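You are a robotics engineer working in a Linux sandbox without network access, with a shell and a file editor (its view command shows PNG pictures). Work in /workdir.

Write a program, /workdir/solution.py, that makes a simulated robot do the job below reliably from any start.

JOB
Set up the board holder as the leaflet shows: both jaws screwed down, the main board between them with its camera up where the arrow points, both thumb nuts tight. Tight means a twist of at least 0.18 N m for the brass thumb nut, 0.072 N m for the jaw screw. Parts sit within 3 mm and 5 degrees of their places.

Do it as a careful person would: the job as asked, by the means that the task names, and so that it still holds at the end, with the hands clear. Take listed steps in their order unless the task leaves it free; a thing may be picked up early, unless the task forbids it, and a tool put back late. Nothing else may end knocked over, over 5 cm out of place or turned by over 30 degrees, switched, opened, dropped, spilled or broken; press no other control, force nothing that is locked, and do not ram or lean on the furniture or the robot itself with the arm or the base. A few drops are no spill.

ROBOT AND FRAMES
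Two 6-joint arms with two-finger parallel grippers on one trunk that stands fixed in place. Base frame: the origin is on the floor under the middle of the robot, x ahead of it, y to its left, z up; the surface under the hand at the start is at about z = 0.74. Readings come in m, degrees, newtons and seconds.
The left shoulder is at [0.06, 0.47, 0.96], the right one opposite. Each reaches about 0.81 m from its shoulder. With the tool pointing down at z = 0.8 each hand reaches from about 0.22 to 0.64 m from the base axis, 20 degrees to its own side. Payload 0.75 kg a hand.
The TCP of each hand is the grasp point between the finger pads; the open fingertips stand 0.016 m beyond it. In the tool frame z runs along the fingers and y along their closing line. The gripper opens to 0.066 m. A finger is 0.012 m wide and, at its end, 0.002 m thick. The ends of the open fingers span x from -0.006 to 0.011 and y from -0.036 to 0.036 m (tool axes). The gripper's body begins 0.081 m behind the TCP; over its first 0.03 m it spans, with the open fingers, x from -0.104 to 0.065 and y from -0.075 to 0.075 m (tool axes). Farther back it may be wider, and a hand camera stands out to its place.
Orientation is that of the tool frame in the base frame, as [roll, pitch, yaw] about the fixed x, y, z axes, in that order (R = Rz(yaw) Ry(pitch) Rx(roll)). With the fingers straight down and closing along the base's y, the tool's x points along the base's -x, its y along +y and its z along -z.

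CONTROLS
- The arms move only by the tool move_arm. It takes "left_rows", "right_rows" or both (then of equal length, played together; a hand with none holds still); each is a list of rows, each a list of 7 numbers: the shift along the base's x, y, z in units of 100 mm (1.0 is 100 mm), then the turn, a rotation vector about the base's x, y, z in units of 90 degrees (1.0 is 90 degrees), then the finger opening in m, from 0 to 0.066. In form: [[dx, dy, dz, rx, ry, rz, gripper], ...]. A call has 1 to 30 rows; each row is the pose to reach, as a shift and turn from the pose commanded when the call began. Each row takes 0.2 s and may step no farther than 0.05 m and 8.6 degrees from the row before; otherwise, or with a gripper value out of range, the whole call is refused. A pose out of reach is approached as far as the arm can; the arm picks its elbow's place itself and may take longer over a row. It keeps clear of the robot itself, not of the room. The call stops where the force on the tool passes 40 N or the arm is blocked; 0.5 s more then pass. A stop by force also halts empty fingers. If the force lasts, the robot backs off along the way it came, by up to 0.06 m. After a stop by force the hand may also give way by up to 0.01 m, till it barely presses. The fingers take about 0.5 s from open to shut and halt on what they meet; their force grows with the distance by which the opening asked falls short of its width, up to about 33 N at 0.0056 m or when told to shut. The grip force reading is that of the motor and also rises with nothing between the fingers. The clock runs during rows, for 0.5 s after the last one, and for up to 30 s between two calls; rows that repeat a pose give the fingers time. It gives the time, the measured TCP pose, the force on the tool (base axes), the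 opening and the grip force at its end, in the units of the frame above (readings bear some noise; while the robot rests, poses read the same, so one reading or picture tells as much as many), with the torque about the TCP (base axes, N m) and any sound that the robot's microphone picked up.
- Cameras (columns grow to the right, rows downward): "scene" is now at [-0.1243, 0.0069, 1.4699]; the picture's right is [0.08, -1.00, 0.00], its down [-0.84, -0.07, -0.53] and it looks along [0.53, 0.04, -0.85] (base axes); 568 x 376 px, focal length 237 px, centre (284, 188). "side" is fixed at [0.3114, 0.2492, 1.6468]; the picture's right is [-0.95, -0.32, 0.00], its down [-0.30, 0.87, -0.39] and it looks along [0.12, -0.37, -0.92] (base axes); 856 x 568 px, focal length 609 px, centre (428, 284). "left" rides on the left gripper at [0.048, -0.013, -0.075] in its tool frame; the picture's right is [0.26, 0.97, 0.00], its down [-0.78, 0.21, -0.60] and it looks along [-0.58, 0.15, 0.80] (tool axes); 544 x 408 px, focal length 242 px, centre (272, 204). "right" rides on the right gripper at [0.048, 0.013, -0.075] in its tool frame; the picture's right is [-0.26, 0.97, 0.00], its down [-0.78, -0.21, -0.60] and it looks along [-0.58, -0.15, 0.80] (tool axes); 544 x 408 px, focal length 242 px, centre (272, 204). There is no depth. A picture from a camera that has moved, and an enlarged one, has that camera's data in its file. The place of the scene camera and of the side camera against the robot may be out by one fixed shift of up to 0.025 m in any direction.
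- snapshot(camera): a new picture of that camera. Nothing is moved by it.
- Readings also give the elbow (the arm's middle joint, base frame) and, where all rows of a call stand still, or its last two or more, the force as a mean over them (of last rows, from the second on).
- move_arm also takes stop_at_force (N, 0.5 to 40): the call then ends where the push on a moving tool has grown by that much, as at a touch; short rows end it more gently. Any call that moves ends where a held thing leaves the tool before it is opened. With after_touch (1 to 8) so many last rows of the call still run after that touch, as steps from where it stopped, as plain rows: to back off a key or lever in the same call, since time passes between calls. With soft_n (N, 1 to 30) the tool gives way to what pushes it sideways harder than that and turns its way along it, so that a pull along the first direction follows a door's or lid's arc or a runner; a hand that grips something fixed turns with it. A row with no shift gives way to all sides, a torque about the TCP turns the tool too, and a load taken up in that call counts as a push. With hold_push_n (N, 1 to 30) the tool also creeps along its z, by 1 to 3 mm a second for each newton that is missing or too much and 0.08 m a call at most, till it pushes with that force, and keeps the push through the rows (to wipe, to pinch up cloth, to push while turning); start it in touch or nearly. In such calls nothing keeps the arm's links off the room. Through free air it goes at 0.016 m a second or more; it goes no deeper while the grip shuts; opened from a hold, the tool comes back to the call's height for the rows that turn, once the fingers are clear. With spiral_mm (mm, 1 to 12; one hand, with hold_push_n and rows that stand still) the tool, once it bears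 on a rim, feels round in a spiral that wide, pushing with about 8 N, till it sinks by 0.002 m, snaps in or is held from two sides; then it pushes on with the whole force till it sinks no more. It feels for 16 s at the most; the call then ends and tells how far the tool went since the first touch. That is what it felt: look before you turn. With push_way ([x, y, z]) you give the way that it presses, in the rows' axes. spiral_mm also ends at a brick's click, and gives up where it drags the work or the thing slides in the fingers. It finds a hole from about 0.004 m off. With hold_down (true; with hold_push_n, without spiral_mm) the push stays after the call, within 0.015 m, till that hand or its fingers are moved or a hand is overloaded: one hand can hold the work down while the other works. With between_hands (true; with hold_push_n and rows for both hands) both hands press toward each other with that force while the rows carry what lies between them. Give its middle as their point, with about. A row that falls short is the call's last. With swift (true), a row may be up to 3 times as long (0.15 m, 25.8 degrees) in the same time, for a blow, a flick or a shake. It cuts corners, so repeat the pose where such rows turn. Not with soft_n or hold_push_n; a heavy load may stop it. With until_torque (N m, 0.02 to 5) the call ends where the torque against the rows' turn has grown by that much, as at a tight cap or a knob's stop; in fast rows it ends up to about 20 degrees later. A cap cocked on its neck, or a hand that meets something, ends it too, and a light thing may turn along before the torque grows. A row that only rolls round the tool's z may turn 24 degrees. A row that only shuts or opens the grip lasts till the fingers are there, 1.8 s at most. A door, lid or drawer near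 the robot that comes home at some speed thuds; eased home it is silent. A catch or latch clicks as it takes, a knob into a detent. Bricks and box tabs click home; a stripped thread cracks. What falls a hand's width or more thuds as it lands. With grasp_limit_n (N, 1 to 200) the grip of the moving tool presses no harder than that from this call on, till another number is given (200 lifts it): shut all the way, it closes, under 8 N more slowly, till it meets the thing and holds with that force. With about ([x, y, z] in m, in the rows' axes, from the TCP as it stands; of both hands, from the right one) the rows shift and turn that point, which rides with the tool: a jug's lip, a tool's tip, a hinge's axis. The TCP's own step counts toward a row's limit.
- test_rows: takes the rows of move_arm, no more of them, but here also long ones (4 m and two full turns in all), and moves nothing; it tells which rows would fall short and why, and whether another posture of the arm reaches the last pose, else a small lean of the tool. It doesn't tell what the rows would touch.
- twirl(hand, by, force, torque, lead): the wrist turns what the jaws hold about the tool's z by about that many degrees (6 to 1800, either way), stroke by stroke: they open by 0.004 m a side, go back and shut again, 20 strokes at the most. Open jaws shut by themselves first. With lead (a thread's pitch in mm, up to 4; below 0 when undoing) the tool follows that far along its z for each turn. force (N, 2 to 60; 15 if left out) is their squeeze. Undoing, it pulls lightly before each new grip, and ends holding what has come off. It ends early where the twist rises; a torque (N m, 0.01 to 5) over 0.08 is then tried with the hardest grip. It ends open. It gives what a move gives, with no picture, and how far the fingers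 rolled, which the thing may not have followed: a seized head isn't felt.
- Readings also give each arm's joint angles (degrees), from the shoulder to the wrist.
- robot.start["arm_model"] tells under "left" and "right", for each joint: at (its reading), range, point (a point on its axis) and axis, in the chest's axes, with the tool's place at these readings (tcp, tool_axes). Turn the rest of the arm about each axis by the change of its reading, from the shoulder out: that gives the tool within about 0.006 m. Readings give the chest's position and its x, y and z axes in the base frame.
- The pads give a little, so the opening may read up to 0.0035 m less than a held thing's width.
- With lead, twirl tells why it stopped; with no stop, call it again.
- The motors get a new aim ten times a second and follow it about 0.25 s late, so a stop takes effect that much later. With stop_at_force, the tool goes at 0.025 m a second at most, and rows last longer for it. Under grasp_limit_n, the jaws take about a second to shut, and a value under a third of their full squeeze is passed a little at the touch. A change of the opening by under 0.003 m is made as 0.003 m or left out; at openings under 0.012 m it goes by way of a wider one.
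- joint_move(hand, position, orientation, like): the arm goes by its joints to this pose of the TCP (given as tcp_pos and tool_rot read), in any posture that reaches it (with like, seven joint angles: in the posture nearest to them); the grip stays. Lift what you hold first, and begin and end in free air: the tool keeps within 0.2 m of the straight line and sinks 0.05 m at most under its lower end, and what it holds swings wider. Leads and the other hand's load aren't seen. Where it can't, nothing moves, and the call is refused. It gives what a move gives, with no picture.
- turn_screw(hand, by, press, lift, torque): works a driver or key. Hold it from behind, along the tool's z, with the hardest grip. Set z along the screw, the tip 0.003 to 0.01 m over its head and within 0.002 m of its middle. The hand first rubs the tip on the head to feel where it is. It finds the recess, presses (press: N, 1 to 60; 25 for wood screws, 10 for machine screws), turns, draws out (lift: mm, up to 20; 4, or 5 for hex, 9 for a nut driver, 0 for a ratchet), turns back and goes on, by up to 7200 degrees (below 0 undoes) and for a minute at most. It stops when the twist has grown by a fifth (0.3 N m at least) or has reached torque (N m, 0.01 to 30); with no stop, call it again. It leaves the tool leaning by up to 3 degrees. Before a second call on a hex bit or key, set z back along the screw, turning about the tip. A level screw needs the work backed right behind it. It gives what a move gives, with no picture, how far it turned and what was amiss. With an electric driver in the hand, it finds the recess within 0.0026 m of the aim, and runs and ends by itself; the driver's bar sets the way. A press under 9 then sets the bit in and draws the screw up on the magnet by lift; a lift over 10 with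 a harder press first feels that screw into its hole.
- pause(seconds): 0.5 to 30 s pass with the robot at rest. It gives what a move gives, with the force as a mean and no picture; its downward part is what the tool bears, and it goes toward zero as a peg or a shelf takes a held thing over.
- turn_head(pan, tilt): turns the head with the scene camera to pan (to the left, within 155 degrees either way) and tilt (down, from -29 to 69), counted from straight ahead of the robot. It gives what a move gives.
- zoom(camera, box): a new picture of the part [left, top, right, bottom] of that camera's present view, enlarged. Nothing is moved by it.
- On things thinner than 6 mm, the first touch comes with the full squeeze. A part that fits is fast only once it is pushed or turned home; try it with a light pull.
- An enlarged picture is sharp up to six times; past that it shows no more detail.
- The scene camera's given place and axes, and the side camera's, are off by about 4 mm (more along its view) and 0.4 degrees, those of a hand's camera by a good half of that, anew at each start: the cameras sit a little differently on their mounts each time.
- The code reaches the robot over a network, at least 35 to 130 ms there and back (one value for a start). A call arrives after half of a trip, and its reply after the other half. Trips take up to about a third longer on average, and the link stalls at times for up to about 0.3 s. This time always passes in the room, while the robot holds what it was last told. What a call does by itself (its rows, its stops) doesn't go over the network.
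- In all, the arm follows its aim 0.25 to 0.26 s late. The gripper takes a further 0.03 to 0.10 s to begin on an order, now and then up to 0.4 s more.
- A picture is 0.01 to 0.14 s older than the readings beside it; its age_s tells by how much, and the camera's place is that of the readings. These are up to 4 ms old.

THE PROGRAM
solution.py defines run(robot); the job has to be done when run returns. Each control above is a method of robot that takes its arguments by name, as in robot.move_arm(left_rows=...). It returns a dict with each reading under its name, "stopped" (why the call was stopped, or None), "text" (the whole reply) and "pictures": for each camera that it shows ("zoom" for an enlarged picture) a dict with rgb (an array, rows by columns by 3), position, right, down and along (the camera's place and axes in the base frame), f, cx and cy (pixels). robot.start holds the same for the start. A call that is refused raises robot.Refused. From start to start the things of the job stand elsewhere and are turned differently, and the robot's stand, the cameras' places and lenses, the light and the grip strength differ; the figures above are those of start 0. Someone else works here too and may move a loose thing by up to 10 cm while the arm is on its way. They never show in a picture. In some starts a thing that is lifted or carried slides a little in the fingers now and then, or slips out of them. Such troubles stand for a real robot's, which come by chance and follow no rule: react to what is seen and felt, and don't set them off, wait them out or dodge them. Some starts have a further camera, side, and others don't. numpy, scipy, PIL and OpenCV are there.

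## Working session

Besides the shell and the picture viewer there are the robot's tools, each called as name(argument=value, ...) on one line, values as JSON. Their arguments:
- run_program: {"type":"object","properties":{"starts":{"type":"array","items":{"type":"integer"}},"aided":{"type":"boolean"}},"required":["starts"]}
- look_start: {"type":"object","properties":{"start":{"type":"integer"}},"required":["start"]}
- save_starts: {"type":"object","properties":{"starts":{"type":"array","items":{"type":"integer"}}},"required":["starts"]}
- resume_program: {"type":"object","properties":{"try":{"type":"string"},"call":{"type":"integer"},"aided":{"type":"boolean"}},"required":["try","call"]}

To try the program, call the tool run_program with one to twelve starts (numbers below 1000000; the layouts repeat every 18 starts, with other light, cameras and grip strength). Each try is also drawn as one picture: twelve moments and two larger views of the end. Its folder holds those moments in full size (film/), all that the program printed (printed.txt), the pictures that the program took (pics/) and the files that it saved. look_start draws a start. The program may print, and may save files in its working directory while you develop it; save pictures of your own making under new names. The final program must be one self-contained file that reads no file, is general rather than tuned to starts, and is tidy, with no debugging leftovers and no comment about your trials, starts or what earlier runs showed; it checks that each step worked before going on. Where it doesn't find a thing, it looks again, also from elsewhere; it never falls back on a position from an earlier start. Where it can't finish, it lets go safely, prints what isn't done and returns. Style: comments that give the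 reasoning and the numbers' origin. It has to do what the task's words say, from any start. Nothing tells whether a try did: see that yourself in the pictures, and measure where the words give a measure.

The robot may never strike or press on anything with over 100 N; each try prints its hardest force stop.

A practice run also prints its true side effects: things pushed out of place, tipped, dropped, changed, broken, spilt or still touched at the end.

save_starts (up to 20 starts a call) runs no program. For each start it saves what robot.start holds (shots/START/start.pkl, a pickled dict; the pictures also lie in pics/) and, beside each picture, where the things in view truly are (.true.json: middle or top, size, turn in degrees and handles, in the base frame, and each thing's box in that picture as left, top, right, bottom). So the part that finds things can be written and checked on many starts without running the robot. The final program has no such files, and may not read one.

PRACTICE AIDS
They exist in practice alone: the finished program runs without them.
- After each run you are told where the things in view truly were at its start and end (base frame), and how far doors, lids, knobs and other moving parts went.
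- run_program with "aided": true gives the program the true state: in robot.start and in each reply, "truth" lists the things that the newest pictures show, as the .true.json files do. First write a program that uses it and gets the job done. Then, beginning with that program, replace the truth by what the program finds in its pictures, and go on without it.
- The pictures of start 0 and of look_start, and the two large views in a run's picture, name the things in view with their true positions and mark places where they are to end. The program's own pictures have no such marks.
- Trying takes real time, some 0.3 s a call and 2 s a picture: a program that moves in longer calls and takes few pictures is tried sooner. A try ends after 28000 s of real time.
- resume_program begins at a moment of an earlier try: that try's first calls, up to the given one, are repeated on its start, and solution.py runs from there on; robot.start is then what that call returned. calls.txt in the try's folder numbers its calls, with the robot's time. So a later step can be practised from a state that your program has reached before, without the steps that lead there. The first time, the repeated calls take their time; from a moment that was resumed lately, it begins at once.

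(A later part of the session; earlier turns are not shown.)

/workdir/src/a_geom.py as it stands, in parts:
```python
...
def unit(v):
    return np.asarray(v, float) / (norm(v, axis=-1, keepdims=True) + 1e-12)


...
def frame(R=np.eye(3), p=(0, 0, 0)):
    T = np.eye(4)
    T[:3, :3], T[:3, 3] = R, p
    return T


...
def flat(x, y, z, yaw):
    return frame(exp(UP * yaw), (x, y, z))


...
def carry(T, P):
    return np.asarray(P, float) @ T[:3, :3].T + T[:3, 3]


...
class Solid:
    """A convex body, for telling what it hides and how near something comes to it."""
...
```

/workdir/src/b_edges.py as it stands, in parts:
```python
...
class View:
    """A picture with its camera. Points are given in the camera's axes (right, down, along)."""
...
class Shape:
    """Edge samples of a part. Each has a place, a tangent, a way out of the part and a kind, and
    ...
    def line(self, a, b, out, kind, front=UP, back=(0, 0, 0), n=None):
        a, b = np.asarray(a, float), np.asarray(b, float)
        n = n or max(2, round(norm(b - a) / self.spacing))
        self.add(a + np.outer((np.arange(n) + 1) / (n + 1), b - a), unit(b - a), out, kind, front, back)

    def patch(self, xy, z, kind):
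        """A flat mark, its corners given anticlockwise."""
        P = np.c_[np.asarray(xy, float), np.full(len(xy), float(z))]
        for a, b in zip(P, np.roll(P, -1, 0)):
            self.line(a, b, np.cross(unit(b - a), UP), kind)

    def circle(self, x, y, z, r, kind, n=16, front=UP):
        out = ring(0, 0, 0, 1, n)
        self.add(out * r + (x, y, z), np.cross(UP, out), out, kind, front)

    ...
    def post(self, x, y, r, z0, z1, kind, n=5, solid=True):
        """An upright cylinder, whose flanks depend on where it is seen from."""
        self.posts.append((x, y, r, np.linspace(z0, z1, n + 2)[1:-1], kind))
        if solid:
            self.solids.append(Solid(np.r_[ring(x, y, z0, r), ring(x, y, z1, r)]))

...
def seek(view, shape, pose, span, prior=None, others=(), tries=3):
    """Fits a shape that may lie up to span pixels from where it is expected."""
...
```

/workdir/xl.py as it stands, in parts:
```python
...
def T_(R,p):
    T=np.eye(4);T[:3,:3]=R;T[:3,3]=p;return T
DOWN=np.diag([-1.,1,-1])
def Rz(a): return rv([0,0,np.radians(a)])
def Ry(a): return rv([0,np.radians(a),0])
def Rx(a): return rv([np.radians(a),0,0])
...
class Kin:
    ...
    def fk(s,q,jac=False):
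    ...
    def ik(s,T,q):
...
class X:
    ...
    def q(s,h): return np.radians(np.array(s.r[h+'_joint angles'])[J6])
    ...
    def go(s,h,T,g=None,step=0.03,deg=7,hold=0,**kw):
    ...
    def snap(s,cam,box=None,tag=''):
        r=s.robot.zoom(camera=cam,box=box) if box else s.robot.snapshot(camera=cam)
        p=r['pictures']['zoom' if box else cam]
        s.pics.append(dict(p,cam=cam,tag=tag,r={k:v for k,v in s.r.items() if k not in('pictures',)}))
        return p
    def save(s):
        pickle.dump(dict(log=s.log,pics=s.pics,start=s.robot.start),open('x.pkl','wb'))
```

View /workdir/start0/pics/000_side.png

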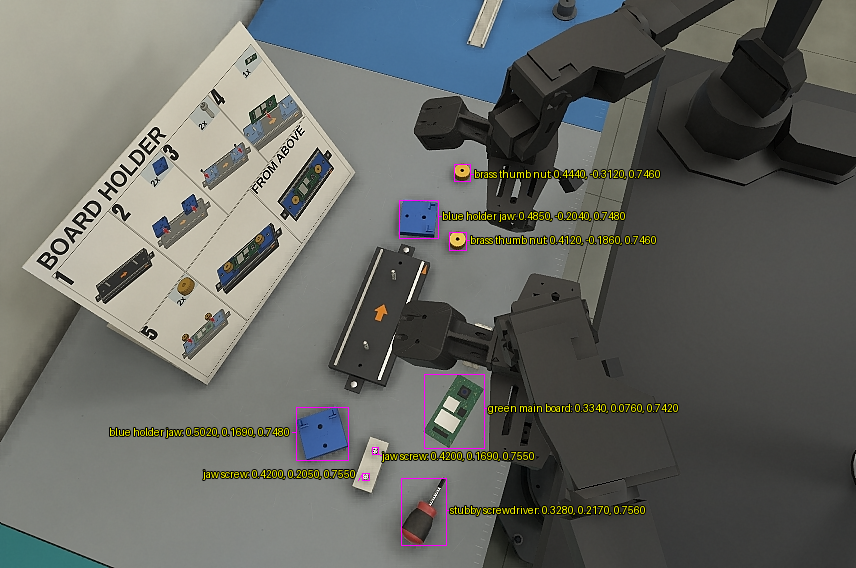

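View /workdir/start0/pics/000_scene.png

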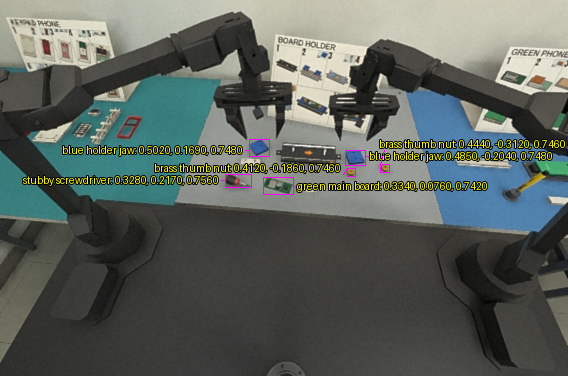

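```bash
cd /workdir; python3 - <<'E'
import json,glob
B={0:(486,-28),1:(387,-78),2:(387,-78),9:(387,-78),3:(536,25),5:(536,25),17:(536,25),4:(537,-127),6:(436,22),7:(536,-78),14:(536,-78),8:(437,-78),10:(437,-28),11:(586,-78),15:(586,-78),12:(486,-77),13:(536,-28),16:(486,73)}
print(open('shots/3/pics/000_scene.true.json').read()[:1500])
for s in range(18):
    T={}
    for f in glob.glob(f'shots/{s}/pics/*.true.json'):
        d=json.load(open(f))
        for t in (d if isinstance(d,list) else d['things']): T[(t['name'],tuple(t['centre']))]=t
    print(s,B[s],' | '.join('%s %d,%d,%d y%d t%d'%(t['name'].split()[-1][:6],t['centre'][0]*1000,t['centre'][1]*1000,t['centre'][2]*1000,t.get('yaw',0),t.get('tilt',0)) for k,t in sorted(T.items()) if abs(t['centre'][1])<0.45))
E
```

```text
{"time_s": 0.0, "things": [{"name": "blue holder jaw", "centre": [0.68, 0.22, 0.748], "size": [0.058, 0.06, 0.016], "yaw": -173.0, "tilt": 0, "foot_top_z": [0.74, 0.756], "box": [177, 115, 194, 129]}, {"name": "blue holder jaw", "centre": [0.567, -0.173, 0.748], "size": [0.058, 0.06, 0.016], "yaw": 8.0, "tilt": 0, "foot_top_z": [0.74, 0.756], "box": [273, 118, 290, 132]}, {"name": "green main board", "centre": [0.34, 0.035, 0.742], "size": [0.1, 0.044, 0.004], "yaw": -87.0, "tilt": 0, "foot_top_z": [0.74, 0.744], "box": [226, 171, 255, 187]}, {"name": "jaw screw", "centre": [0.47, 0.255, 0.755], "size": [0.009, 0.009, 0.022], "yaw": -90.0, "tilt": 0, "foot_top_z": [0.744, 0.766]}, {"name": "jaw screw", "centre": [0.47, 0.219, 0.755], "size": [0.009, 0.009, 0.022], "yaw": -90.0, "tilt": 0, "foot_top_z": [0.744, 0.766]}, {"name": "brass thumb nut", "centre": [0.384, -0.058, 0.746], "size": [0.028, 0.028, 0.013], "yaw": 87.0, "tilt": 0, "foot_top_z": [0.74, 0.753], "box": [259, 160, 266, 168]}, {"name":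 "brass thumb nut", "centre": [0.331, -0.143, 0.746], "size": [0.028, 0.028, 0.013], "yaw": -77.0, "tilt": 0, "foot_top_z": [0.74, 0.753], "box": [284, 167, 291, 174]}, {"name": "stubby screwdriver", "centre": [0.359, 0.159, 0.756], "size": [0.095, 0.036, 0.033], "yaw": -71.0, "tilt": 0, "foot_top_z": [0.74, 0.773], "handles": [[0.351, 0.183, 0.756]], "box": [191, 175, 217, 189]}]}
0 (486, -28) jaw 485,-204,748 y13 t0 | jaw 502,169,748 y127 t0 | nut 412,-186,746 y-58 t0 | nut 444,-312,746 y1 t0 | board 334,76,742 y-103 t0 | screw 420,169,755 y-90 t0 | screw 420,205,755 y-90 t0 | screwd 328,217,756 y-102 t0
1 (387, -78) jaw 384,107,748 y154 t0 | jaw 445,-313,748 y163 t0 | nut 291,-212,746 y-53 t0 | nut 311,-340,746 y-107 t0 | board 235,-72,753 y-100 t0 | screw 320,119,755 y-90 t0 | screw 320,155,755 y-90 t0 | leafle 604,-29,873 y-99 t0 | screwd 243,171,756 y-58 t0
2 (387, -78) jaw 426,-259,748 y-33 t0 | jaw 437,116,748 y-167 t0 | nut 272,-362,746 y-66 t0 | nut 303,-218,746 y-80 t0 | board 287,13,742 y-123 t0 | screw 320,119,755 y-90 t0 | screw 320,155,755 y-90 t0 | screwd 217,159,756 y-83 t0
3 (536, 25) jaw 567,-173,748 y8 t0 | jaw 680,220,748 y-173 t0 | nut 331,-143,746 y-77 t0 | nut 384,-58,746 y87 t0 | board 340,35,742 y-87 t0 | screw 470,219,755 y-90 t0 | screw 470,255,755 y-90 t0 | screwd 359,159,756 y-71 t0
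4 (537, -127) jaw 537,68,748 y151 t0 | jaw 572,-363,748 y-98 t0 | nut 412,-372,746 y-104 t0 | nut 430,-317,746 y-144 t0 | board 357,-95,750 y-119 t20 | screw 470,69,755 y-90 t0 | screw 470,105,755 y-90 t0 | screwd 339,63,756 y-82 t0
5 (536, 25) jaw 542,242,748 y-167 t0 | jaw 634,-196,748 y-24 t0 | nut 531,-243,746 y-114 t0 | nut 560,-134,746 y-90 t0 | board 445,-117,742 y-64 t0 | screw 470,219,755 y-90 t0 | screw 470,255,755 y-90 t0 | leafle 746,150,873 y-83 t0 | screwd 368,276,756 y-113 t0
6 (436, 22) jaw 443,269,748 y-177 t0 | jaw 459,-175,748 y-16 t0 | nut 273,-166,746 y-116 t0 | nut 274,-116,746 y-11 t0 | board 316,36,748 y-94 t15 | screw 370,219,755 y-90 t0 | screw 370,255,755 y-90 t0 | leafle 706,36,873 y-102 t0 | screwd 305,262,756 y-90 t0
7 (536, -78) jaw 531,-299,748 y13 t0 | jaw 660,125,748 y-74 t0 | nut 404,-184,746 y166 t0 | nut 555,-376,746 y-113 t0 | board 373,-74,753 y-78 t0 | screw 470,119,755 y-90 t0 | screw 470,155,755 y-90 t0 | screwd 438,225,756 y-121 t0
8 (437, -78) jaw 426,185,748 y-176 t0 | jaw 476,-284,748 y-30 t0 | nut 328,-216,746 y-89 t0 | nut 420,-377,746 y-143 t0 | board 317,-36,742 y-59 t0 | screw 370,119,755 y-90 t0 | screw 370,155,755 y-90 t0 | leafle 721,-50,873 y-76 t0 | screwd 308,86,756 y-65 t0
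9 (387, -78) jaw 390,-258,748 y-4 t0 | jaw 476,139,748 y-98 t0 | nut 235,-176,746 y-57 t0 | nut 239,-251,746 y-27 t0 | board 266,39,742 y-93 t0 | screw 320,119,755 y-90 t0 | screw 320,155,755 y-90 t0 | leafle 614,-174,873 y-93 t0 | screwd 227,180,756 y-79 t0
10 (437, -28) jaw 293,-136,748 y95 t0 | jaw 469,178,748 y-173 t0 | nut 365,-284,746 y-54 t0 | nut 437,-201,746 y12 t0 | board 268,-24,753 y-103 t0 | screw 370,169,755 y-90 t0 | screw 370,205,755 y-90 t0 | leafle 649,-19,873 y-82 t0 | screwd 300,132,756 y-91 t0
11 (586, -78) jaw 588,125,748 y-94 t0 | jaw 637,-330,748 y-6 t0 | nut 467,-237,746 y-107 t0 | nut 531,-250,746 y-55 t0 | board 410,-15,748 y-108 t17 | screw 504,86,743 y-147 t82 | screw 520,119,755 y-90 t0 | screwd 438,161,756 y-67 t0
12 (486, -77) jaw 588,-264,748 y55 t0 | jaw 602,32,748 y60 t0 | nut 312,-225,746 y-120 t0 | nut 465,-354,746 y-108 t0 | board 353,-37,750 y-89 t20 | screw 420,119,755 y-90 t0 | screw 420,155,755 y-90 t0 | leafle 781,-127,873 y-96 t0 | screwd 318,113,756 y-69 t0
13 (536, -28) jaw 563,-212,748 y18 t0 | jaw 575,187,748 y153 t0 | nut 345,-139,746 y148 t0 | nut 559,-286,746 y-97 t0 | board 439,-132,742 y-72 t0 | screw 470,169,755 y-90 t0 | screw 470,205,755 y-90 t0 | leafle 754,-121,873 y-80 t0 | screwd 415,107,756 y-68 t0
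14 (536, -78) jaw 543,156,748 y21 t0 | jaw 545,-291,748 y-19 t0 | nut 467,-216,746 y-99 t0 | nut 562,-374,746 y-98 t0 | board 385,-151,748 y-89 t7 | screw 453,43,743 y9 t82 | screw 470,155,755 y-90 t0 | leafle 721,-89,873 y-90 t0 | screwd 374,51,756 y-69 t0
15 (586, -78) jaw 590,-319,748 y-2 t0 | jaw 625,121,748 y-156 t0 | nut 393,-279,746 y-65 t0 | nut 460,-258,746 y-113 t0 | board 453,-169,742 y-121 t0 | screw 520,119,755 y-90 t0 | screw 520,155,755 y-90 t0 | screwd 437,108,756 y-98 t0
16 (486, 73) jaw 584,278,748 y-176 t0 | jaw 599,-121,748 y16 t0 | nut 314,-113,746 y-106 t0 | nut 412,-202,746 y-55 t0 | board 325,-26,742 y-100 t0 | screw 420,269,755 y-90 t0 | screw 420,305,755 y-90 t0 | leafle 777,147,873 y-87 t0 | screwd 309,194,756 y-61 t0
17 (536, 25) jaw 521,-182,748 y-7 t0 | jaw 615,273,748 y-152 t0 | nut 397,-116,746 y-72 t0 | nut 433,-221,746 y-104 t0 | board 343,13,748 y-101 t7 | screw 470,219,755 y-90 t0 | screw 470,255,755 y-90 t0 | leafle 784,-47,873 y-99 t0 | screwd 342,172,756 y-72 t0
```

```bash
cd /workdir; cat > solution.py <<'E'
import sys; sys.path.insert(0,'/workdir')
from xl import *
np.set_printoptions(precision=2)
def run(robot):
    x=X(robot);rng=np.random.default_rng(1)
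    B=np.array([0.437,-0.028,0.754])
    for h,sg,o in(('left',1,'right'),('right',-1,'left')):
        x.go(o,T_(Rz(sg*10)@DOWN,[0.30,-sg*0.42,1.02]))
        k=x.kin[h];n=0
        sh=np.array([0.06,sg*0.47]);hd=np.degrees(np.arctan2(*(B[:2]-sh)[::-1]))
        x.go(h,T_(Rz(hd)@Ry(-10)@DOWN,[0.36,sg*0.08,0.95]))
        while n<36:
            R=Rz(hd+rng.uniform(-65,65))@Ry(-rng.uniform(-8,42))@Rx(rng.uniform(-6,6))@DOWN
            d=rng.uniform(0.14,0.27);v=R@np.array([-0.75+rng.uniform(-.15,.25),sg*0.1,0.66]);v/=np.linalg.norm(v)
            tgt=B+[0,rng.uniform(-.05,.05),0]
            p=tgt-d*v-R@np.array([0.048,-sg*0.013,-0.075])
            if p[2]<0.835 or p[0]<0.22: continue
            T=T_(R,p);q=k.ik(T,x.q(h))
            if np.abs(k.fk(q)-T).max()>1e-4 or np.linalg.norm((p-0.2*R[:,2])-[*sh,0.96])>0.595: continue
            q0=x.q(h)
            x.go(h,T,step=0.04,deg=8);n+=1
            x.snap(h,tag='base');x.pics[-1]['q0']=q0
    x.save()
E
```

```text
(no output)
```

run_program(starts=[10,28,46])

```text
start 10: the program ran to its end; ended at 155 s after 148 calls; force stops 0; side effects: none; picture: runs/010_start10/film.png
truly, at the start (base frame, m): blue holder jaw middle [0.469, 0.178, 0.748], turned -173.0 degrees; blue holder jaw middle [0.293, -0.136, 0.748], turned 95.0 degrees; green main board middle [0.268, -0.024, 0.753], turned -103.0 degrees; jaw screw middle [0.37, 0.205, 0.755], turned -90.0 degrees; jaw screw middle [0.37, 0.169, 0.755], turned -90.0 degrees; brass thumb nut middle [0.437, -0.201, 0.746], turned 12.0 degrees; brass thumb nut middle [0.365, -0.284, 0.746], turned -54.0 degrees; stubby screwdriver middle [0.3, 0.132, 0.756], turned -91.0 degrees; leaflet middle [0.649, -0.019, 0.873], turned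 -82.0 degrees
truly, at the end (base frame, m): blue holder jaw middle [0.469, 0.178, 0.748], turned -173.0 degrees; blue holder jaw middle [0.293, -0.136, 0.748], turned 95.0 degrees; green main board middle [0.268, -0.024, 0.753], turned -103.0 degrees; jaw screw middle [0.37, 0.205, 0.755], turned -90.0 degrees; jaw screw middle [0.37, 0.169, 0.755], turned -90.0 degrees; brass thumb nut middle [0.437, -0.201, 0.746], turned 12.0 degrees; brass thumb nut middle [0.365, -0.284, 0.746], turned -54.0 degrees; leaflet middle [0.649, -0.019, 0.873], turned -82.0 degrees; stubby screwdriver middle [0.3, 0.132, 0.756], turned -91.0 degrees

start 28: the program ran to its end; ended at 142 s after 148 calls; force stops 0; side effects: none; picture: runs/010_start28/film.png
truly, at the start (base frame, m): blue holder jaw middle [0.469, 0.178, 0.748], turned -173.0 degrees; blue holder jaw middle [0.293, -0.136, 0.748], turned 95.0 degrees; green main board middle [0.268, -0.024, 0.753], turned -103.0 degrees; jaw screw middle [0.37, 0.205, 0.755], turned -90.0 degrees; jaw screw middle [0.37, 0.169, 0.755], turned -90.0 degrees; brass thumb nut middle [0.437, -0.201, 0.746], turned 12.0 degrees; brass thumb nut middle [0.365, -0.284, 0.746], turned -54.0 degrees; stubby screwdriver middle [0.3, 0.132, 0.756], turned -91.0 degrees; leaflet middle [0.649, -0.019, 0.873], turned -82.0 degrees
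truly, at the end (base frame, m): blue holder jaw middle [0.469, 0.178, 0.748], turned -173.0 degrees; blue holder jaw middle [0.293, -0.136, 0.748], turned 95.0 degrees; green main board middle [0.268, -0.024, 0.753], turned -103.0 degrees; jaw screw middle [0.37, 0.205, 0.755], turned -90.0 degrees; jaw screw middle [0.37, 0.169, 0.755], turned -90.0 degrees; brass thumb nut middle [0.437, -0.201, 0.746], turned 12.0 degrees; brass thumb nut middle [0.365, -0.284, 0.746], turned -54.0 degrees; leaflet middle [0.649, -0.019, 0.873], turned -82.0 degrees; stubby screwdriver middle [0.3, 0.132, 0.756], turned -91.0 degrees

start 46: the program ran to its end; ended at 145 s after 148 calls; force stops 0; side effects: none; picture: runs/010_start46/film.png
truly, at the start (base frame, m): blue holder jaw middle [0.469, 0.178, 0.748], turned -173.0 degrees; blue holder jaw middle [0.293, -0.136, 0.748], turned 95.0 degrees; green main board middle [0.268, -0.024, 0.753], turned -103.0 degrees; jaw screw middle [0.37, 0.205, 0.755], turned -90.0 degrees; jaw screw middle [0.37, 0.169, 0.755], turned -90.0 degrees; brass thumb nut middle [0.437, -0.201, 0.746], turned 12.0 degrees; brass thumb nut middle [0.365, -0.284, 0.746], turned -54.0 degrees; stubby screwdriver middle [0.3, 0.132, 0.756], turned -91.0 degrees; leaflet middle [0.649, -0.019, 0.873], turned -82.0 degrees
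truly, at the end (base frame, m): blue holder jaw middle [0.469, 0.178, 0.748], turned -173.0 degrees; blue holder jaw middle [0.293, -0.136, 0.748], turned 95.0 degrees; green main board middle [0.268, -0.024, 0.753], turned -103.0 degrees; jaw screw middle [0.37, 0.205, 0.755], turned -90.0 degrees; jaw screw middle [0.37, 0.169, 0.755], turned -90.0 degrees; brass thumb nut middle [0.437, -0.201, 0.746], turned 12.0 degrees; brass thumb nut middle [0.365, -0.284, 0.746], turned -54.0 degrees; leaflet middle [0.649, -0.019, 0.873], turned -82.0 degrees; stubby screwdriver middle [0.3, 0.132, 0.756], turned -91.0 degrees
```

```bash
cd /workdir; cat > src/c_parts.py <<'E'
# ----------------------------------------------------------------------------------------------
# The parts, as measured. Each stands on its own z = 0.
# ----------------------------------------------------------------------------------------------

TABLE = 740.0                  # height of the bench, from the task
PLATE, JAW_HIGH = 14.0, 12.0   # top of the holder's plate; thickness of a jaw
STUD_X, STUD_TOP, HOLE_X = 60.0, 41.0, 88.0
JAW_X = 69.0                   # a seated jaw's middle; its holes lie 9 inward and 19 outward of that
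DECK = PLATE + JAW_HIGH        # what the board, the nuts and the screws' heads come to lie on
NUT_R, NUT_HIGH = 14.0, 13.0
SCREW_LONG, HEAD_HIGH, HEAD_R, SHANK_R = 22.0, 4.0, 4.5, 2.5


def holder_shape():
    """The bolted base, with x along its arrow."""
    s = Shape()
    s.box((-104, 104), (-45, 45), (0, 13.6), DARK, crease=None)
    for k in (1, -1):
        s.circle(k * HOLE_X, 0, 13.6, 2.72, DARK)
        s.post(k * STUD_X, 0, 3, PLATE + 2, STUD_TOP - 2, LIGHT, 8)
        s.circle(k * STUD_X, 0, STUD_TOP, 2, ANY, 10)
        s.box(sorted((k * 103, k * 126)), (-12, 12), (0, 3), DARK, crease=None, foot=False, inset=2)
        s.circle(k * 116, 0, 6.4, 4.55, LIGHT)
        s.line((-100, k * 36.6, 17.85), (100, k * 36.6, 17.85), (0, k, 0), LIGHT, n=70)
    s.patch([(-13.6, -4.6), (0, -4.6), (0, -11), (13.85, 0), (0, 11), (0, 4.6), (-13.6, 4.6)], 14.1, WARM)
    s.patch([(82, -44.5), (98.7, -40.9), (82, -37.3)], 14.1, WARM)
    return s


HOLDER = holder_shape()
E
cat > /tmp/cal1.py <<'E'
exec(open('/workdir/dev.py').read())
sys.path.insert(0,'/workdir')
def finger_solids(g):
    return [Solid([[x,s*(g/2+y),z] for x,y,z in[(-6,0,16),(6,0,16),(-6,2,16),(6,2,16),(22,0,-45),(-22,0,-45),(22,24,-45),(-22,24,-45),(26,0,-60),(-26,0,-60),(26,28,-60),(-26,28,-60)]]) for s in(1,-1)]
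def tool(r,h): return frame(Rotation.from_euler('xyz',r[h+'_tool_rot'],degrees=True).as_matrix(),np.array(r[h+'_tcp_pos'])*1000)
B=flat(437,-28,740,-np.pi/2)
out={}
for st in(10,28,46):
    D=pickle.load(open(f'/workdir/runs/010_start{st}/x.pkl','rb'));L=[];t0=time.time()
    for p in D['pics']:
        v=View(p);h=p['cam'];T=tool(p['r'],h);v.tool=inv(v.told)@T
        v.blockers=[(s,v.tool,2.5) for s in finger_solids(66)]
        f=seek(v,HOLDER,inv(v.told)@B,45)
        L.append(dict(h=h,T=T,told=v.told,pose=f.pose,info=f.info,share=f.share,count=f.count,q=np.radians(np.array(p['r'][h+'_joint angles']))[[0,1,3,4,5,6]],q0=p['q0']))
    out[st]=(D['start']['arm_model'],D['start']['chest position'],L)
    print(st,time.time()-t0,np.array([l['share'] for l in L]))
pickle.dump(out,open('/tmp/cal.pkl','wb'))
E
python3 /tmp/cal1.py
```

```text
10 23.365615129470825 [0.97 0.96 0.94 0.95 0.98 0.88 0.56 0.93 0.96 0.95 0.97 0.86 0.95 0.94 0.99 0.96 0.95 0.97 0.95 0.94 0.94 1.   0.92 0.94 0.94 0.98 0.96 0.85 0.94 0.96 0.67 0.96 0.96 0.94 0.98 0.98 0.93 0.74 0.98
 0.94 0.96 0.94 0.96 0.95 0.94 0.95 0.93 0.93 0.94 0.65 0.94 0.85 0.97 0.94 0.94 0.83 0.93 0.89 0.87 0.93 0.8  0.54 0.91 1.   0.82 0.94 0.93 0.94 0.95 0.96 0.93 0.94]
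28 23.481755018234253 [0.96 0.95 0.92 0.94 0.95 0.6  0.58 0.93 0.95 0.94 0.97 0.55 0.94 0.94 0.96 0.95 0.94 0.95 0.95 0.94 0.91 0.98 0.6  0.95 0.94 0.97 0.99 0.57 0.94 0.95 0.68 0.95 0.96 0.94 0.96 0.96 0.92 0.62 0.98
 0.94 0.96 0.95 0.97 0.96 0.94 0.95 0.95 0.95 0.92 0.69 0.94 0.86 0.97 0.95 0.95 0.89 0.93 0.62 0.91 0.93 0.79 0.57 0.94 0.99 0.84 0.94 0.93 0.95 0.95 0.96 0.94 0.96]
46 21.703851222991943 [0.97 0.97 0.98 0.96 0.99 0.96 0.56 0.97 0.97 0.95 0.97 0.94 0.96 0.95 0.99 0.96 0.96 0.97 0.96 0.96 0.96 1.   0.95 0.96 0.95 0.99 0.96 0.96 0.95 0.97 0.67 0.95 0.96 0.95 0.98 0.98 0.94 0.63 0.98
 0.97 0.96 0.95 0.98 0.96 0.94 0.95 0.95 0.95 0.93 0.65 0.94 0.86 0.98 0.96 0.96 0.85 0.93 0.92 0.96 0.94 0.8  0.59 0.93 0.99 0.82 0.95 0.94 0.95 0.96 0.96 0.95 0.96]
```

```bash
cd /workdir; cat > /tmp/cal2.py <<'E'
exec(open('/workdir/dev.py').read())
from scipy.optimize import least_squares
out=pickle.load(open('/tmp/cal.pkl','rb'))
J6=[0,1,3,4,5,6]
class Chain:
    def __init__(s,m,chest):
        s.at=rad(np.array(m['at'])[J6]);s.pt=(np.array(m['point'])[J6]+chest)*1000;s.ax=unit(np.array(m['axis'])[J6])
        s.T0=frame(Rotation.from_matrix(np.array(m['tool_axes']).T).as_matrix(),(np.array(m['tcp'])+chest)*1000)
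    def fk(s,q):
        T=np.eye(4);A=[];P=[]
        for i in range(6):
            A.append(T[:3,:3]@s.ax[i]);P.append(carry(T,s.pt[i]))
            R=exp(s.ax[i]*(q[i]-s.at[i]));T=T@frame(R,s.pt[i]-R@s.pt[i])
        T=T@s.T0;A=np.array(A);P=np.array(P)
        return T,np.hstack([np.cross(A,T[:3,3]-P),A]).T,A,P
    def ik(s,T,q):
        q=q.copy()
        for i in range(10):
            F,J=s.fk(q)[:2];q+=np.linalg.solve(J,gap(T,F))
        return q
if __name__=='__main__':
  for st,(am,chest,L) in out.items():
    for h in('left','right'):
        c=Chain(am[h],np.array(chest));R=[l for l in L if l['h']==h and l['share']>0.88]
        B=flat(437,-28,740,-np.pi/2)
        E=[];
        for l in R:
            l['qq']=c.ik(l['T'],l['q']);cam=B@inv(l['pose']);l['true']=cam@inv(l['told'])@l['T']
            l['J']=c.fk(l['qq'])[1];l['e']=gap(l['true'],l['T']);l['dq']=np.linalg.solve(l['J'],l['e'])
        print(st,h,len(R),'ik-read',deg(np.mean([l['qq']-l['q'] for l in R],0)),deg(np.std([l['qq']-l['q'] for l in R],0)))
        e=np.array([l['e'] for l in R]);print('   e mean',e.mean(0)[:3],deg(e.mean(0)[3:]),'sd',e.std(0)[:3],deg(e.std(0)[3:]))
        e=np.array([l['dq'] for l in R]);print('   dq mean',deg(e.mean(0)),'sd',deg(e.std(0)))
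        def cols(l,kind):
            T=l['T'];J=l['J'];_,_,A,P=c.fk(l['qq']);C=[]
            if 'o' in kind: C.append(J*rad(2))
            if 'h' in kind: C.append(np.kron(np.eye(2),T[:3,:3])*np.r_[[3]*3,[rad(.5)]*3])
            if 'H' in kind: C.append(np.kron(np.eye(2),T[:3,:3])*np.r_[[3]*3,[rad(3)]*3])
            if 'b' in kind:
                p=T[:3,3]-B[:3,3];C.append(np.array([[3,0,0,0,0,0],[0,3,0,0,0,0],[0,0,1,0,0,0],np.r_[np.cross(UP,p),UP]*rad(1)]).T)
            if 'B' in kind:
                p=T[:3,3]-P[0];C.append(np.array([np.r_[np.cross(a,p),a]*rad(1) for a in np.eye(3)[:2]]).T)
            if 'g' in kind:
                ms=[(0.5*(P[1]+P[2]),.8,1),(0.5*(P[2]+P[4]),.7,2),(P[4]+0.45*(T[:3,3]-P[4]),0.9,4)]
                tau=np.array([sum(np.cross(p-P[j],-UP*m*9.81)@A[j] for p,m,k in ms if k>=j or k==4)/1000 for j in range(6)])
                l['tau']=tau
                C.append(J*tau*rad([0,.5,.5,2,2,2]))
            if 'l' in kind: C.append(J*np.sign(l['qq']-l['q0'])*rad(.3))
            if 's' in kind: C.append(J*(l['qq']-np.mean([k['qq'] for k in R],0))*0.02)
            if 'k' in kind: C.append(np.array([np.r_[unit(P[2]-P[1]),0,0,0],np.r_[unit(P[4]-P[2]),0,0,0]]).T*2)
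            return np.hstack(C)
        W=np.r_[[1/0.5]*3,[1/rad(.15)]*3]
        for kind in('ohb','oHb','ohbg','ohbgl','ohbgs','ohbgB','ohbgk'):
            A=np.vstack([cols(l,kind)*W[:,None] for l in R]);y=np.concatenate([l['e']*W for l in R])
            x=np.linalg.solve(A.T@A+np.eye(A.shape[1]),A.T@y);r=((y-A@x).reshape(-1,6)/W)
            print('  ',kind,r.std(0)[:3],deg(r.std(0)[3:]),x if kind=='ohbgl' else x[22:])
E
python3 /tmp/cal2.py
```

```text
10 left 31 ik-read [ 0.01 -0.07  0.15  0.   -0.09  0.  ] [0.03 0.06 0.1  0.03 0.07 0.05]
   e mean [ 1.69 -3.03 -3.35] [-1.3   0.58  1.55] sd [0.71 0.61 1.02] [0.19 0.37 0.27]
   dq mean [-0.44  0.38 -0.02  1.36 -1.08  0.71] sd [0.16 0.24 0.5  0.21 0.47 0.26]
   ohb [0.2  0.34 0.46] [0.11 0.1  0.1 ] []
   oHb [0.2  0.34 0.46] [0.11 0.1  0.1 ] []
   ohbg [0.2  0.32 0.43] [0.11 0.1  0.1 ] []
   ohbgl [0.2  0.3  0.42] [0.11 0.1  0.1 ] [-0.27 -0.02  0.24  0.82 -0.54  0.22 -0.68  0.11  0.56 -0.6   0.68 -0.05 -0.54  0.75  0.7   0.06  0.    0.11 -0.44  0.07  0.3   0.    0.01  0.05  0.03  0.04 -0.03  0.09]
   ohbgs [0.18 0.3  0.41] [0.1  0.09 0.1 ] [ 0.05 -0.24  0.2   0.05 -0.39  0.07]
   ohbgB [0.21 0.33 0.41] [0.1 0.1 0.1] [0.29 0.  ]
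   ohbgk [0.18 0.31 0.44] [0.1  0.09 0.1 ] [ 0.9  -0.83]
10 right 28 ik-read [ 0.03 -0.02  0.03 -0.   -0.03  0.03] [0.03 0.03 0.05 0.04 0.05 0.05]
   e mean [-0.84  1.7   1.45] [-0.59 -1.47 -1.46] sd [0.89 1.32 1.09] [0.26 0.4  0.16]
   dq mean [ 0.77 -0.41  0.39 -1.51 -0.67  2.86] sd [0.09 0.18 0.5  0.3  0.53 0.15]
   ohb [0.31 0.22 1.15] [0.1  0.18 0.08] []
   oHb [0.31 0.22 1.15] [0.1  0.18 0.08] []
   ohbg [0.3  0.22 1.15] [0.09 0.16 0.08] []
   ohbgl [0.29 0.22 1.13] [0.1  0.17 0.08] [ 0.31  0.05 -0.01 -0.63 -0.26  1.2   0.56  0.37 -0.21  0.39  0.81  0.3  -0.61 -0.62  0.28 -0.05  0.    0.05 -0.38 -0.    0.38 -0.    0.02 -0.08 -0.01  0.04  0.03  0.03]
   ohbgs [0.31 0.23 1.12] [0.1  0.15 0.08] [-0.3  -0.61  0.07  0.09 -0.54 -0.04]
   ohbgB [0.34 0.27 0.67] [0.09 0.17 0.08] [0.01 0.  ]
   ohbgk [0.31 0.21 1.14] [0.09 0.15 0.08] [ 0.22 -1.18]
28 left 30 ik-read [-0.   -0.06  0.08 -0.01 -0.03 -0.01] [0.03 0.05 0.07 0.04 0.06 0.05]
   e mean [ 1.64 -4.46 -3.59] [-1.63  0.89  1.31] sd [0.65 0.67 1.26] [0.18 0.22 0.27]
   dq mean [-0.5   0.61 -0.4   1.8  -0.98  0.27] sd [0.1  0.25 0.51 0.11 0.45 0.21]
   ohb [0.2  0.48 0.84] [0.17 0.14 0.14] []
   oHb [0.2  0.48 0.84] [0.17 0.14 0.14] []
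   ohbg [0.19 0.46 0.82] [0.16 0.14 0.14] []
   ohbgl [0.2  0.45 0.81] [0.16 0.14 0.14] [-0.27  0.2   0.28  0.86 -0.43  0.03 -0.5  -0.08  0.51  0.21  0.2  -0.01 -0.36  0.46  0.88  0.17  0.    0.07 -0.69 -0.02  0.45  0.   -0.01  0.06  0.02  0.06  0.01  0.11]
   ohbgs [0.19 0.46 0.8 ] [0.15 0.13 0.13] [-0.12  0.14  0.39 -0.09 -0.1   0.08]
   ohbgB [0.22 0.49 0.6 ] [0.16 0.14 0.15] [0.36 0.  ]
   ohbgk [0.19 0.46 0.83] [0.15 0.13 0.14] [ 0.53 -0.45]
28 right 29 ik-read [ 0.01  0.01 -0.01  0.    0.    0.01] [0.03 0.04 0.07 0.04 0.06 0.05]
   e mean [-1.03  2.73  0.47] [-0.49 -1.6  -1.5 ] sd [0.38 1.38 0.78] [0.23 0.33 0.16]
   dq mean [ 0.88 -0.31  0.41 -1.54 -0.94  3.01] sd [0.09 0.25 0.61 0.2  0.51 0.16]
   ohb [0.19 0.21 0.83] [0.1  0.15 0.08] []
   oHb [0.19 0.21 0.83] [0.1  0.15 0.08] []
   ohbg [0.19 0.21 0.84] [0.09 0.14 0.08] []
   ohbgl [0.19 0.21 0.83] [0.09 0.14 0.07] [ 0.31  0.12 -0.09 -0.68 -0.31  1.18  0.32  0.6   0.09  0.34  0.5   0.3  -0.59 -0.55  0.47 -0.17  0.    0.01 -0.27  0.22  0.32  0.    0.01  0.   -0.03  0.01 -0.03 -0.12]
   ohbgs [0.18 0.23 0.77] [0.09 0.13 0.08] [-0.32 -0.97  0.13  0.17 -0.43 -0.06]
   ohbgB [0.19 0.21 0.42] [0.09 0.14 0.09] [ 0.11 -0.  ]
   ohbgk [0.19 0.22 0.83] [0.09 0.13 0.08] [ 0.1  -1.09]
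46 left 34 ik-read [ 0.01  0.04 -0.08 -0.    0.05  0.03] [0.03 0.05 0.06 0.04 0.05 0.04]
   e mean [-1.4  -1.97 -2.33] [-1.36  0.25  1.4 ] sd [0.69 1.29 0.92] [0.22 0.28 0.31]
   dq mean [-0.15 -0.48  1.35  1.12 -1.85  0.9 ] sd [0.15 0.43 0.89 0.15 0.62 0.26]
   ohb [0.38 0.41 0.57] [0.12 0.15 0.15] []
   oHb [0.38 0.41 0.57] [0.12 0.15 0.15] []
   ohbg [0.36 0.42 0.55] [0.12 0.13 0.16] []
   ohbgl [0.32 0.42 0.52] [0.11 0.13 0.14] [-0.21  0.15 -0.2   0.67 -0.53  0.16  0.38 -0.4   0.41 -0.52 -0.01 -0.04 -0.58  0.7   1.09  0.27  0.    0.02  0.07  0.21  0.34  0.    0.    0.04 -0.15 -0.13 -0.15 -0.28]
   ohbgs [0.36 0.41 0.54] [0.12 0.13 0.15] [ 0.09 -0.65 -0.19 -0.15 -0.51 -0.04]
   ohbgB [0.36 0.42 0.54] [0.12 0.14 0.16] [0.42 0.01]
   ohbgk [0.36 0.42 0.56] [0.12 0.13 0.16] [ 0.5  -0.82]
46 right 29 ik-read [-0.01 -0.03  0.02 -0.02  0.01 -0.01] [0.04 0.03 0.06 0.04 0.06 0.05]
   e mean [ 2.2   2.99 -2.62] [-0.47 -1.81 -1.44] sd [0.84 0.92 1.05] [0.24 0.39 0.18]
   dq mean [ 0.7   0.25  0.06 -1.7  -1.29  2.81] sd [0.14 0.18 0.33 0.28 0.45 0.33]
   ohb [0.31 0.33 1.13] [0.11 0.16 0.13] []
   oHb [0.31 0.33 1.13] [0.11 0.16 0.13] []
   ohbg [0.3  0.35 1.12] [0.1  0.15 0.12] []
   ohbgl [0.31 0.29 1.1 ] [0.1  0.15 0.11] [ 0.3  -0.11  0.22 -0.66 -0.27  1.13 -0.34 -0.54  1.24  0.77  0.62  0.28 -0.73 -0.7  -0.17 -0.2   0.    0.12 -0.74  0.29  0.74  0.   -0.04 -0.13 -0.14 -0.1   0.1  -0.26]
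   ohbgs [0.31 0.35 1.09] [0.1  0.15 0.12] [-0.45 -0.49 -0.03  0.06 -0.35 -0.11]
   ohbgB [0.31 0.35 0.57] [0.1  0.16 0.14] [0.08 0.  ]
   ohbgk [0.3  0.34 1.11] [0.1  0.15 0.12] [-0.48 -1.02]
```

```bash
cd /workdir; cat > /tmp/cal3.py <<'E'
exec(open('/tmp/cal2.py').read().split("if __name__")[0])
for st,(am,chest,L) in out.items():
    for h in('left','right'):
        c=Chain(am[h],np.array(chest));R=[l for l in L if l['h']==h and l['share']>0.88]
        B=flat(437,-28,740,-np.pi/2)
        for l in R:
            l['qq']=c.ik(l['T'],l['q']);cam=B@inv(l['pose']);l['true']=cam@inv(l['told'])@l['T']
            l['J']=c.fk(l['qq'])[1];l['e']=gap(l['true'],l['T'])
            # covariance of the tool pose from the fit
            Rw=np.kron(np.eye(2),cam[:3,:3]);C=Rw@np.linalg.inv(l['info'])@Rw.T;d=l['T'][:3,3]-B[:3,3]
            M=np.eye(6);M[:3,3:]=np.cross(np.eye(3),d).T;l['C']=M@C@M.T
        print(st,h,'fit sd',np.sqrt(np.median([np.diag(l['C']) for l in R],0))*[1,1,1,57,57,57])
        def cols(l,kind):
            T=l['T'];J=l['J'];_,_,A,P=c.fk(l['qq']);C=[];p=T[:3,3]-B[:3,3]
            rot=lambda a,o:np.r_[np.cross(a,T[:3,3]-o),a]
            if 'o' in kind: C.append(J*rad(2))
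            if 'h' in kind: C.append(np.kron(np.eye(2),T[:3,:3])*np.r_[[3]*3,[rad(.5)]*3])
            if 'b' in kind: C.append(np.array([[3,0,0,0,0,0],[0,3,0,0,0,0],[0,0,1,0,0,0],np.r_[np.cross(UP,p),UP]*rad(1)]).T)
            if 'g' in kind:
                ms=[(0.5*(P[1]+P[2]),.8,1),(0.5*(P[2]+P[4]),.7,2),(P[4]+0.45*(T[:3,3]-P[4]),0.9,4)]
                tau=np.array([sum(np.cross(p-P[j],-UP*m*9.81)@A[j] for p,m,k in ms if k>=j or k==4)/1000 for j in range(6)])
                C.append((J*tau*rad([0,.5,.5,2,2,2]))[:,1:5])
            if 'B' in kind: C.append(np.array([rot(a,P[1])*rad(1) for a in np.eye(3)[:2]]).T)
            if 'T' in kind: C.append(np.array([rot(a,B[:3,3])*rad(1) for a in np.eye(3)[:2]]).T)
            if 'z' in kind: C.append(np.array([[0,0,10.,0,0,0]]).T)
            if 'f' in kind:
                ray=carry(inv(l['told']),B[:3,3]);C.append(np.r_[l['told'][:3,2]*ray[2]*0.01,0,0,0][:,None])
            if 's' in kind: C.append(np.r_[(l['told'][:3,3]-B[:3,3])*0.01,0,0,0][:,None])
            return np.hstack(C)
        for kind in('ohb','ohbz','ohbB','ohbT','ohbf','ohbs','ohbgB','ohbgBzfs'):
            Ws=[np.linalg.cholesky(np.linalg.inv(l['C']+np.diag(np.r_[[0.3]*3,[rad(.05)]*3]**2))).T for l in R]
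            A=np.vstack([W@cols(l,kind) for l,W in zip(R,Ws)]);y=np.concatenate([W@l['e'] for l,W in zip(R,Ws)])
            x=np.linalg.solve(A.T@A+np.eye(A.shape[1]),A.T@y);r=np.array([l['e']-cols(l,kind)@x for l in R])
            print('  %-9s'%kind,'chi %.2f'%np.mean((y-A@x)**2),r.std(0)[:3],deg(r.std(0)[3:]),x[16:], x[:16] if len(kind)>7 else '')
E
python3 /tmp/cal3.py
```

```text
10 left fit sd [0.27 0.24 0.44 0.1  0.17 0.07]
  ohb       chi 0.35 [0.2  0.33 0.53] [0.11 0.1  0.1 ] [] 
  ohbz      chi 0.34 [0.2  0.31 0.5 ] [0.11 0.1  0.1 ] [0.25] 
  ohbB      chi 0.34 [0.18 0.33 0.55] [0.12 0.1  0.1 ] [-0.12 -0.21] 
  ohbT      chi 0.34 [0.19 0.32 0.54] [0.12 0.1  0.1 ] [ 0.14 -0.01] 
  ohbf      chi 0.35 [0.19 0.33 0.52] [0.11 0.1  0.1 ] [-0.26] 
  ohbs      chi 0.35 [0.19 0.32 0.52] [0.11 0.1  0.1 ] [0.08] 
  ohbgB     chi 0.33 [0.19 0.34 0.53] [0.11 0.1  0.1 ] [ 0.05 -0.12  0.1   0.09 -0.14 -0.23] 
  ohbgBzfs  chi 0.32 [0.18 0.32 0.51] [0.11 0.1  0.1 ] [ 0.02  0.01  0.18  0.14 -0.25 -0.29  0.27 -0.03  0.13] [-0.26  0.31  0.05  0.82 -0.72  0.23 -0.75  0.1   1.07 -0.41  0.74 -0.06 -0.43  0.63  0.03  0.01]
10 right fit sd [0.26 0.19 0.34 0.08 0.17 0.05]
  ohb       chi 0.77 [0.31 0.24 1.17] [0.11 0.24 0.07] [] 
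  ohbz      chi 0.77 [0.31 0.24 1.17] [0.11 0.24 0.07] [-0.02] 
  ohbB      chi 0.53 [0.3  0.24 0.9 ] [0.1  0.2  0.07] [-0.28  0.81] 
  ohbT      chi 0.54 [0.32 0.25 0.87] [0.1  0.2  0.08] [-0.01  0.61] 
  ohbf      chi 0.77 [0.31 0.24 1.17] [0.11 0.24 0.07] [-0.03] 
  ohbs      chi 0.77 [0.31 0.24 1.17] [0.11 0.24 0.07] [0.09] 
  ohbgB     chi 0.52 [0.31 0.25 0.89] [0.1  0.2  0.07] [ 0.02 -0.05 -0.   -0.16 -0.34  0.89] 
  ohbgBzfs  chi 0.50 [0.31 0.25 0.86] [0.1  0.2  0.08] [-0.05  0.07  0.07 -0.1  -0.29  0.88  0.41 -0.56 -0.13] [ 0.36 -0.09 -0.21 -0.91 -0.44  1.33  0.4   0.28  0.47  0.4   0.26  0.33 -0.32 -0.25  0.04 -0.1 ]
28 left fit sd [0.28 0.25 0.42 0.1  0.17 0.07]
  ohb       chi 0.60 [0.2  0.5  0.88] [0.18 0.15 0.14] [] 
  ohbz      chi 0.59 [0.19 0.49 0.87] [0.18 0.15 0.14] [0.22] 
  ohbB      chi 0.58 [0.2  0.5  0.84] [0.18 0.15 0.14] [-0.28 -0.11] 
  ohbT      chi 0.59 [0.2  0.49 0.82] [0.18 0.14 0.14] [0.04 0.15] 
  ohbf      chi 0.60 [0.2  0.5  0.88] [0.18 0.15 0.14] [-0.06] 
  ohbs      chi 0.60 [0.2  0.5  0.88] [0.18 0.15 0.14] [0.01] 
  ohbgB     chi 0.58 [0.21 0.51 0.83] [0.18 0.15 0.14] [ 0.02 -0.02  0.04  0.14 -0.27 -0.11] 
  ohbgBzfs  chi 0.55 [0.19 0.48 0.81] [0.17 0.15 0.14] [-0.02  0.13  0.16  0.23 -0.42 -0.19  0.42  0.1   0.18] [-0.23  0.58 -0.18  0.73 -0.73  0.1  -0.54 -0.09  1.05  0.54  0.29 -0.03 -0.28  0.36  0.04  0.13]
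28 right fit sd [0.25 0.2  0.35 0.09 0.17 0.05]
  ohb       chi 0.69 [0.18 0.24 0.85] [0.11 0.18 0.08] [] 
  ohbz      chi 0.68 [0.19 0.23 0.85] [0.11 0.18 0.08] [-0.14] 
  ohbB      chi 0.43 [0.15 0.22 0.58] [0.1  0.14 0.08] [-0.34  0.89] 
  ohbT      chi 0.46 [0.15 0.24 0.54] [0.1  0.15 0.09] [0.07 0.53] 
  ohbf      chi 0.68 [0.17 0.25 0.84] [0.11 0.18 0.08] [0.24] 
  ohbs      chi 0.69 [0.18 0.24 0.85] [0.11 0.18 0.08] [0.04] 
  ohbgB     chi 0.43 [0.15 0.23 0.58] [0.1  0.14 0.08] [ 0.    0.01  0.1  -0.08 -0.33  0.88] 
  ohbgBzfs  chi 0.42 [0.14 0.23 0.56] [0.09 0.14 0.08] [-0.04  0.09  0.16 -0.03 -0.28  0.86  0.29 -0.21 -0.04] [ 0.35 -0.13 -0.25 -0.92 -0.43  1.31  0.23  0.58  0.4   0.48  0.12  0.33 -0.39 -0.3   0.03 -0.18]
46 left fit sd [0.28 0.25 0.46 0.11 0.16 0.07]
  ohb       chi 1.13 [0.37 0.48 0.59] [0.13 0.15 0.15] [] 
  ohbz      chi 1.12 [0.36 0.48 0.58] [0.13 0.15 0.15] [0.23] 
  ohbB      chi 1.09 [0.35 0.47 0.66] [0.13 0.15 0.14] [ 0.23 -0.06] 
  ohbT      chi 1.08 [0.35 0.48 0.65] [0.13 0.15 0.14] [ 0.23 -0.05] 
  ohbf      chi 1.13 [0.37 0.48 0.59] [0.13 0.15 0.15] [0.] 
  ohbs      chi 1.11 [0.37 0.48 0.59] [0.13 0.15 0.15] [-0.31] 
  ohbgB     chi 1.01 [0.34 0.48 0.64] [0.13 0.14 0.15] [-0.05  0.71  0.13 -0.02  0.18 -0.03] 
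  ohbgBzfs  chi 0.99 [0.33 0.47 0.62] [0.13 0.14 0.15] [-0.1   0.74  0.19  0.03  0.21  0.    0.45 -0.36 -0.2 ] [-0.2   0.38 -0.56  0.71 -0.79  0.23  0.36 -0.53  0.53 -0.5  -0.19 -0.06 -0.37  0.49  0.04  0.09]
46 right fit sd [0.24 0.18 0.34 0.08 0.17 0.05]
  ohb       chi 1.52 [0.3  0.35 1.15] [0.13 0.23 0.13] [] 
  ohbz      chi 1.52 [0.3  0.35 1.16] [0.13 0.22 0.12] [-0.25] 
  ohbB      chi 1.24 [0.28 0.37 0.81] [0.12 0.17 0.13] [-0.18  0.8 ] 
  ohbT      chi 1.26 [0.29 0.36 0.81] [0.12 0.18 0.13] [0.18 0.48] 
  ohbf      chi 1.52 [0.29 0.36 1.15] [0.13 0.23 0.13] [0.36] 
  ohbs      chi 1.52 [0.3  0.35 1.15] [0.13 0.23 0.13] [-0.15] 
  ohbgB     chi 1.16 [0.29 0.36 0.79] [0.11 0.17 0.13] [ 0.06 -0.14  0.44 -0.12 -0.1   0.77] 
  ohbgBzfs  chi 1.15 [0.3  0.35 0.79] [0.11 0.17 0.13] [ 0.06 -0.2   0.43 -0.1  -0.16  0.81  0.07  0.01 -0.16] [ 0.35 -0.29 -0.13 -0.95 -0.34  1.22 -0.24 -0.58  1.03  0.86  0.21  0.31 -0.54 -0.4   0.01 -0.33]
```

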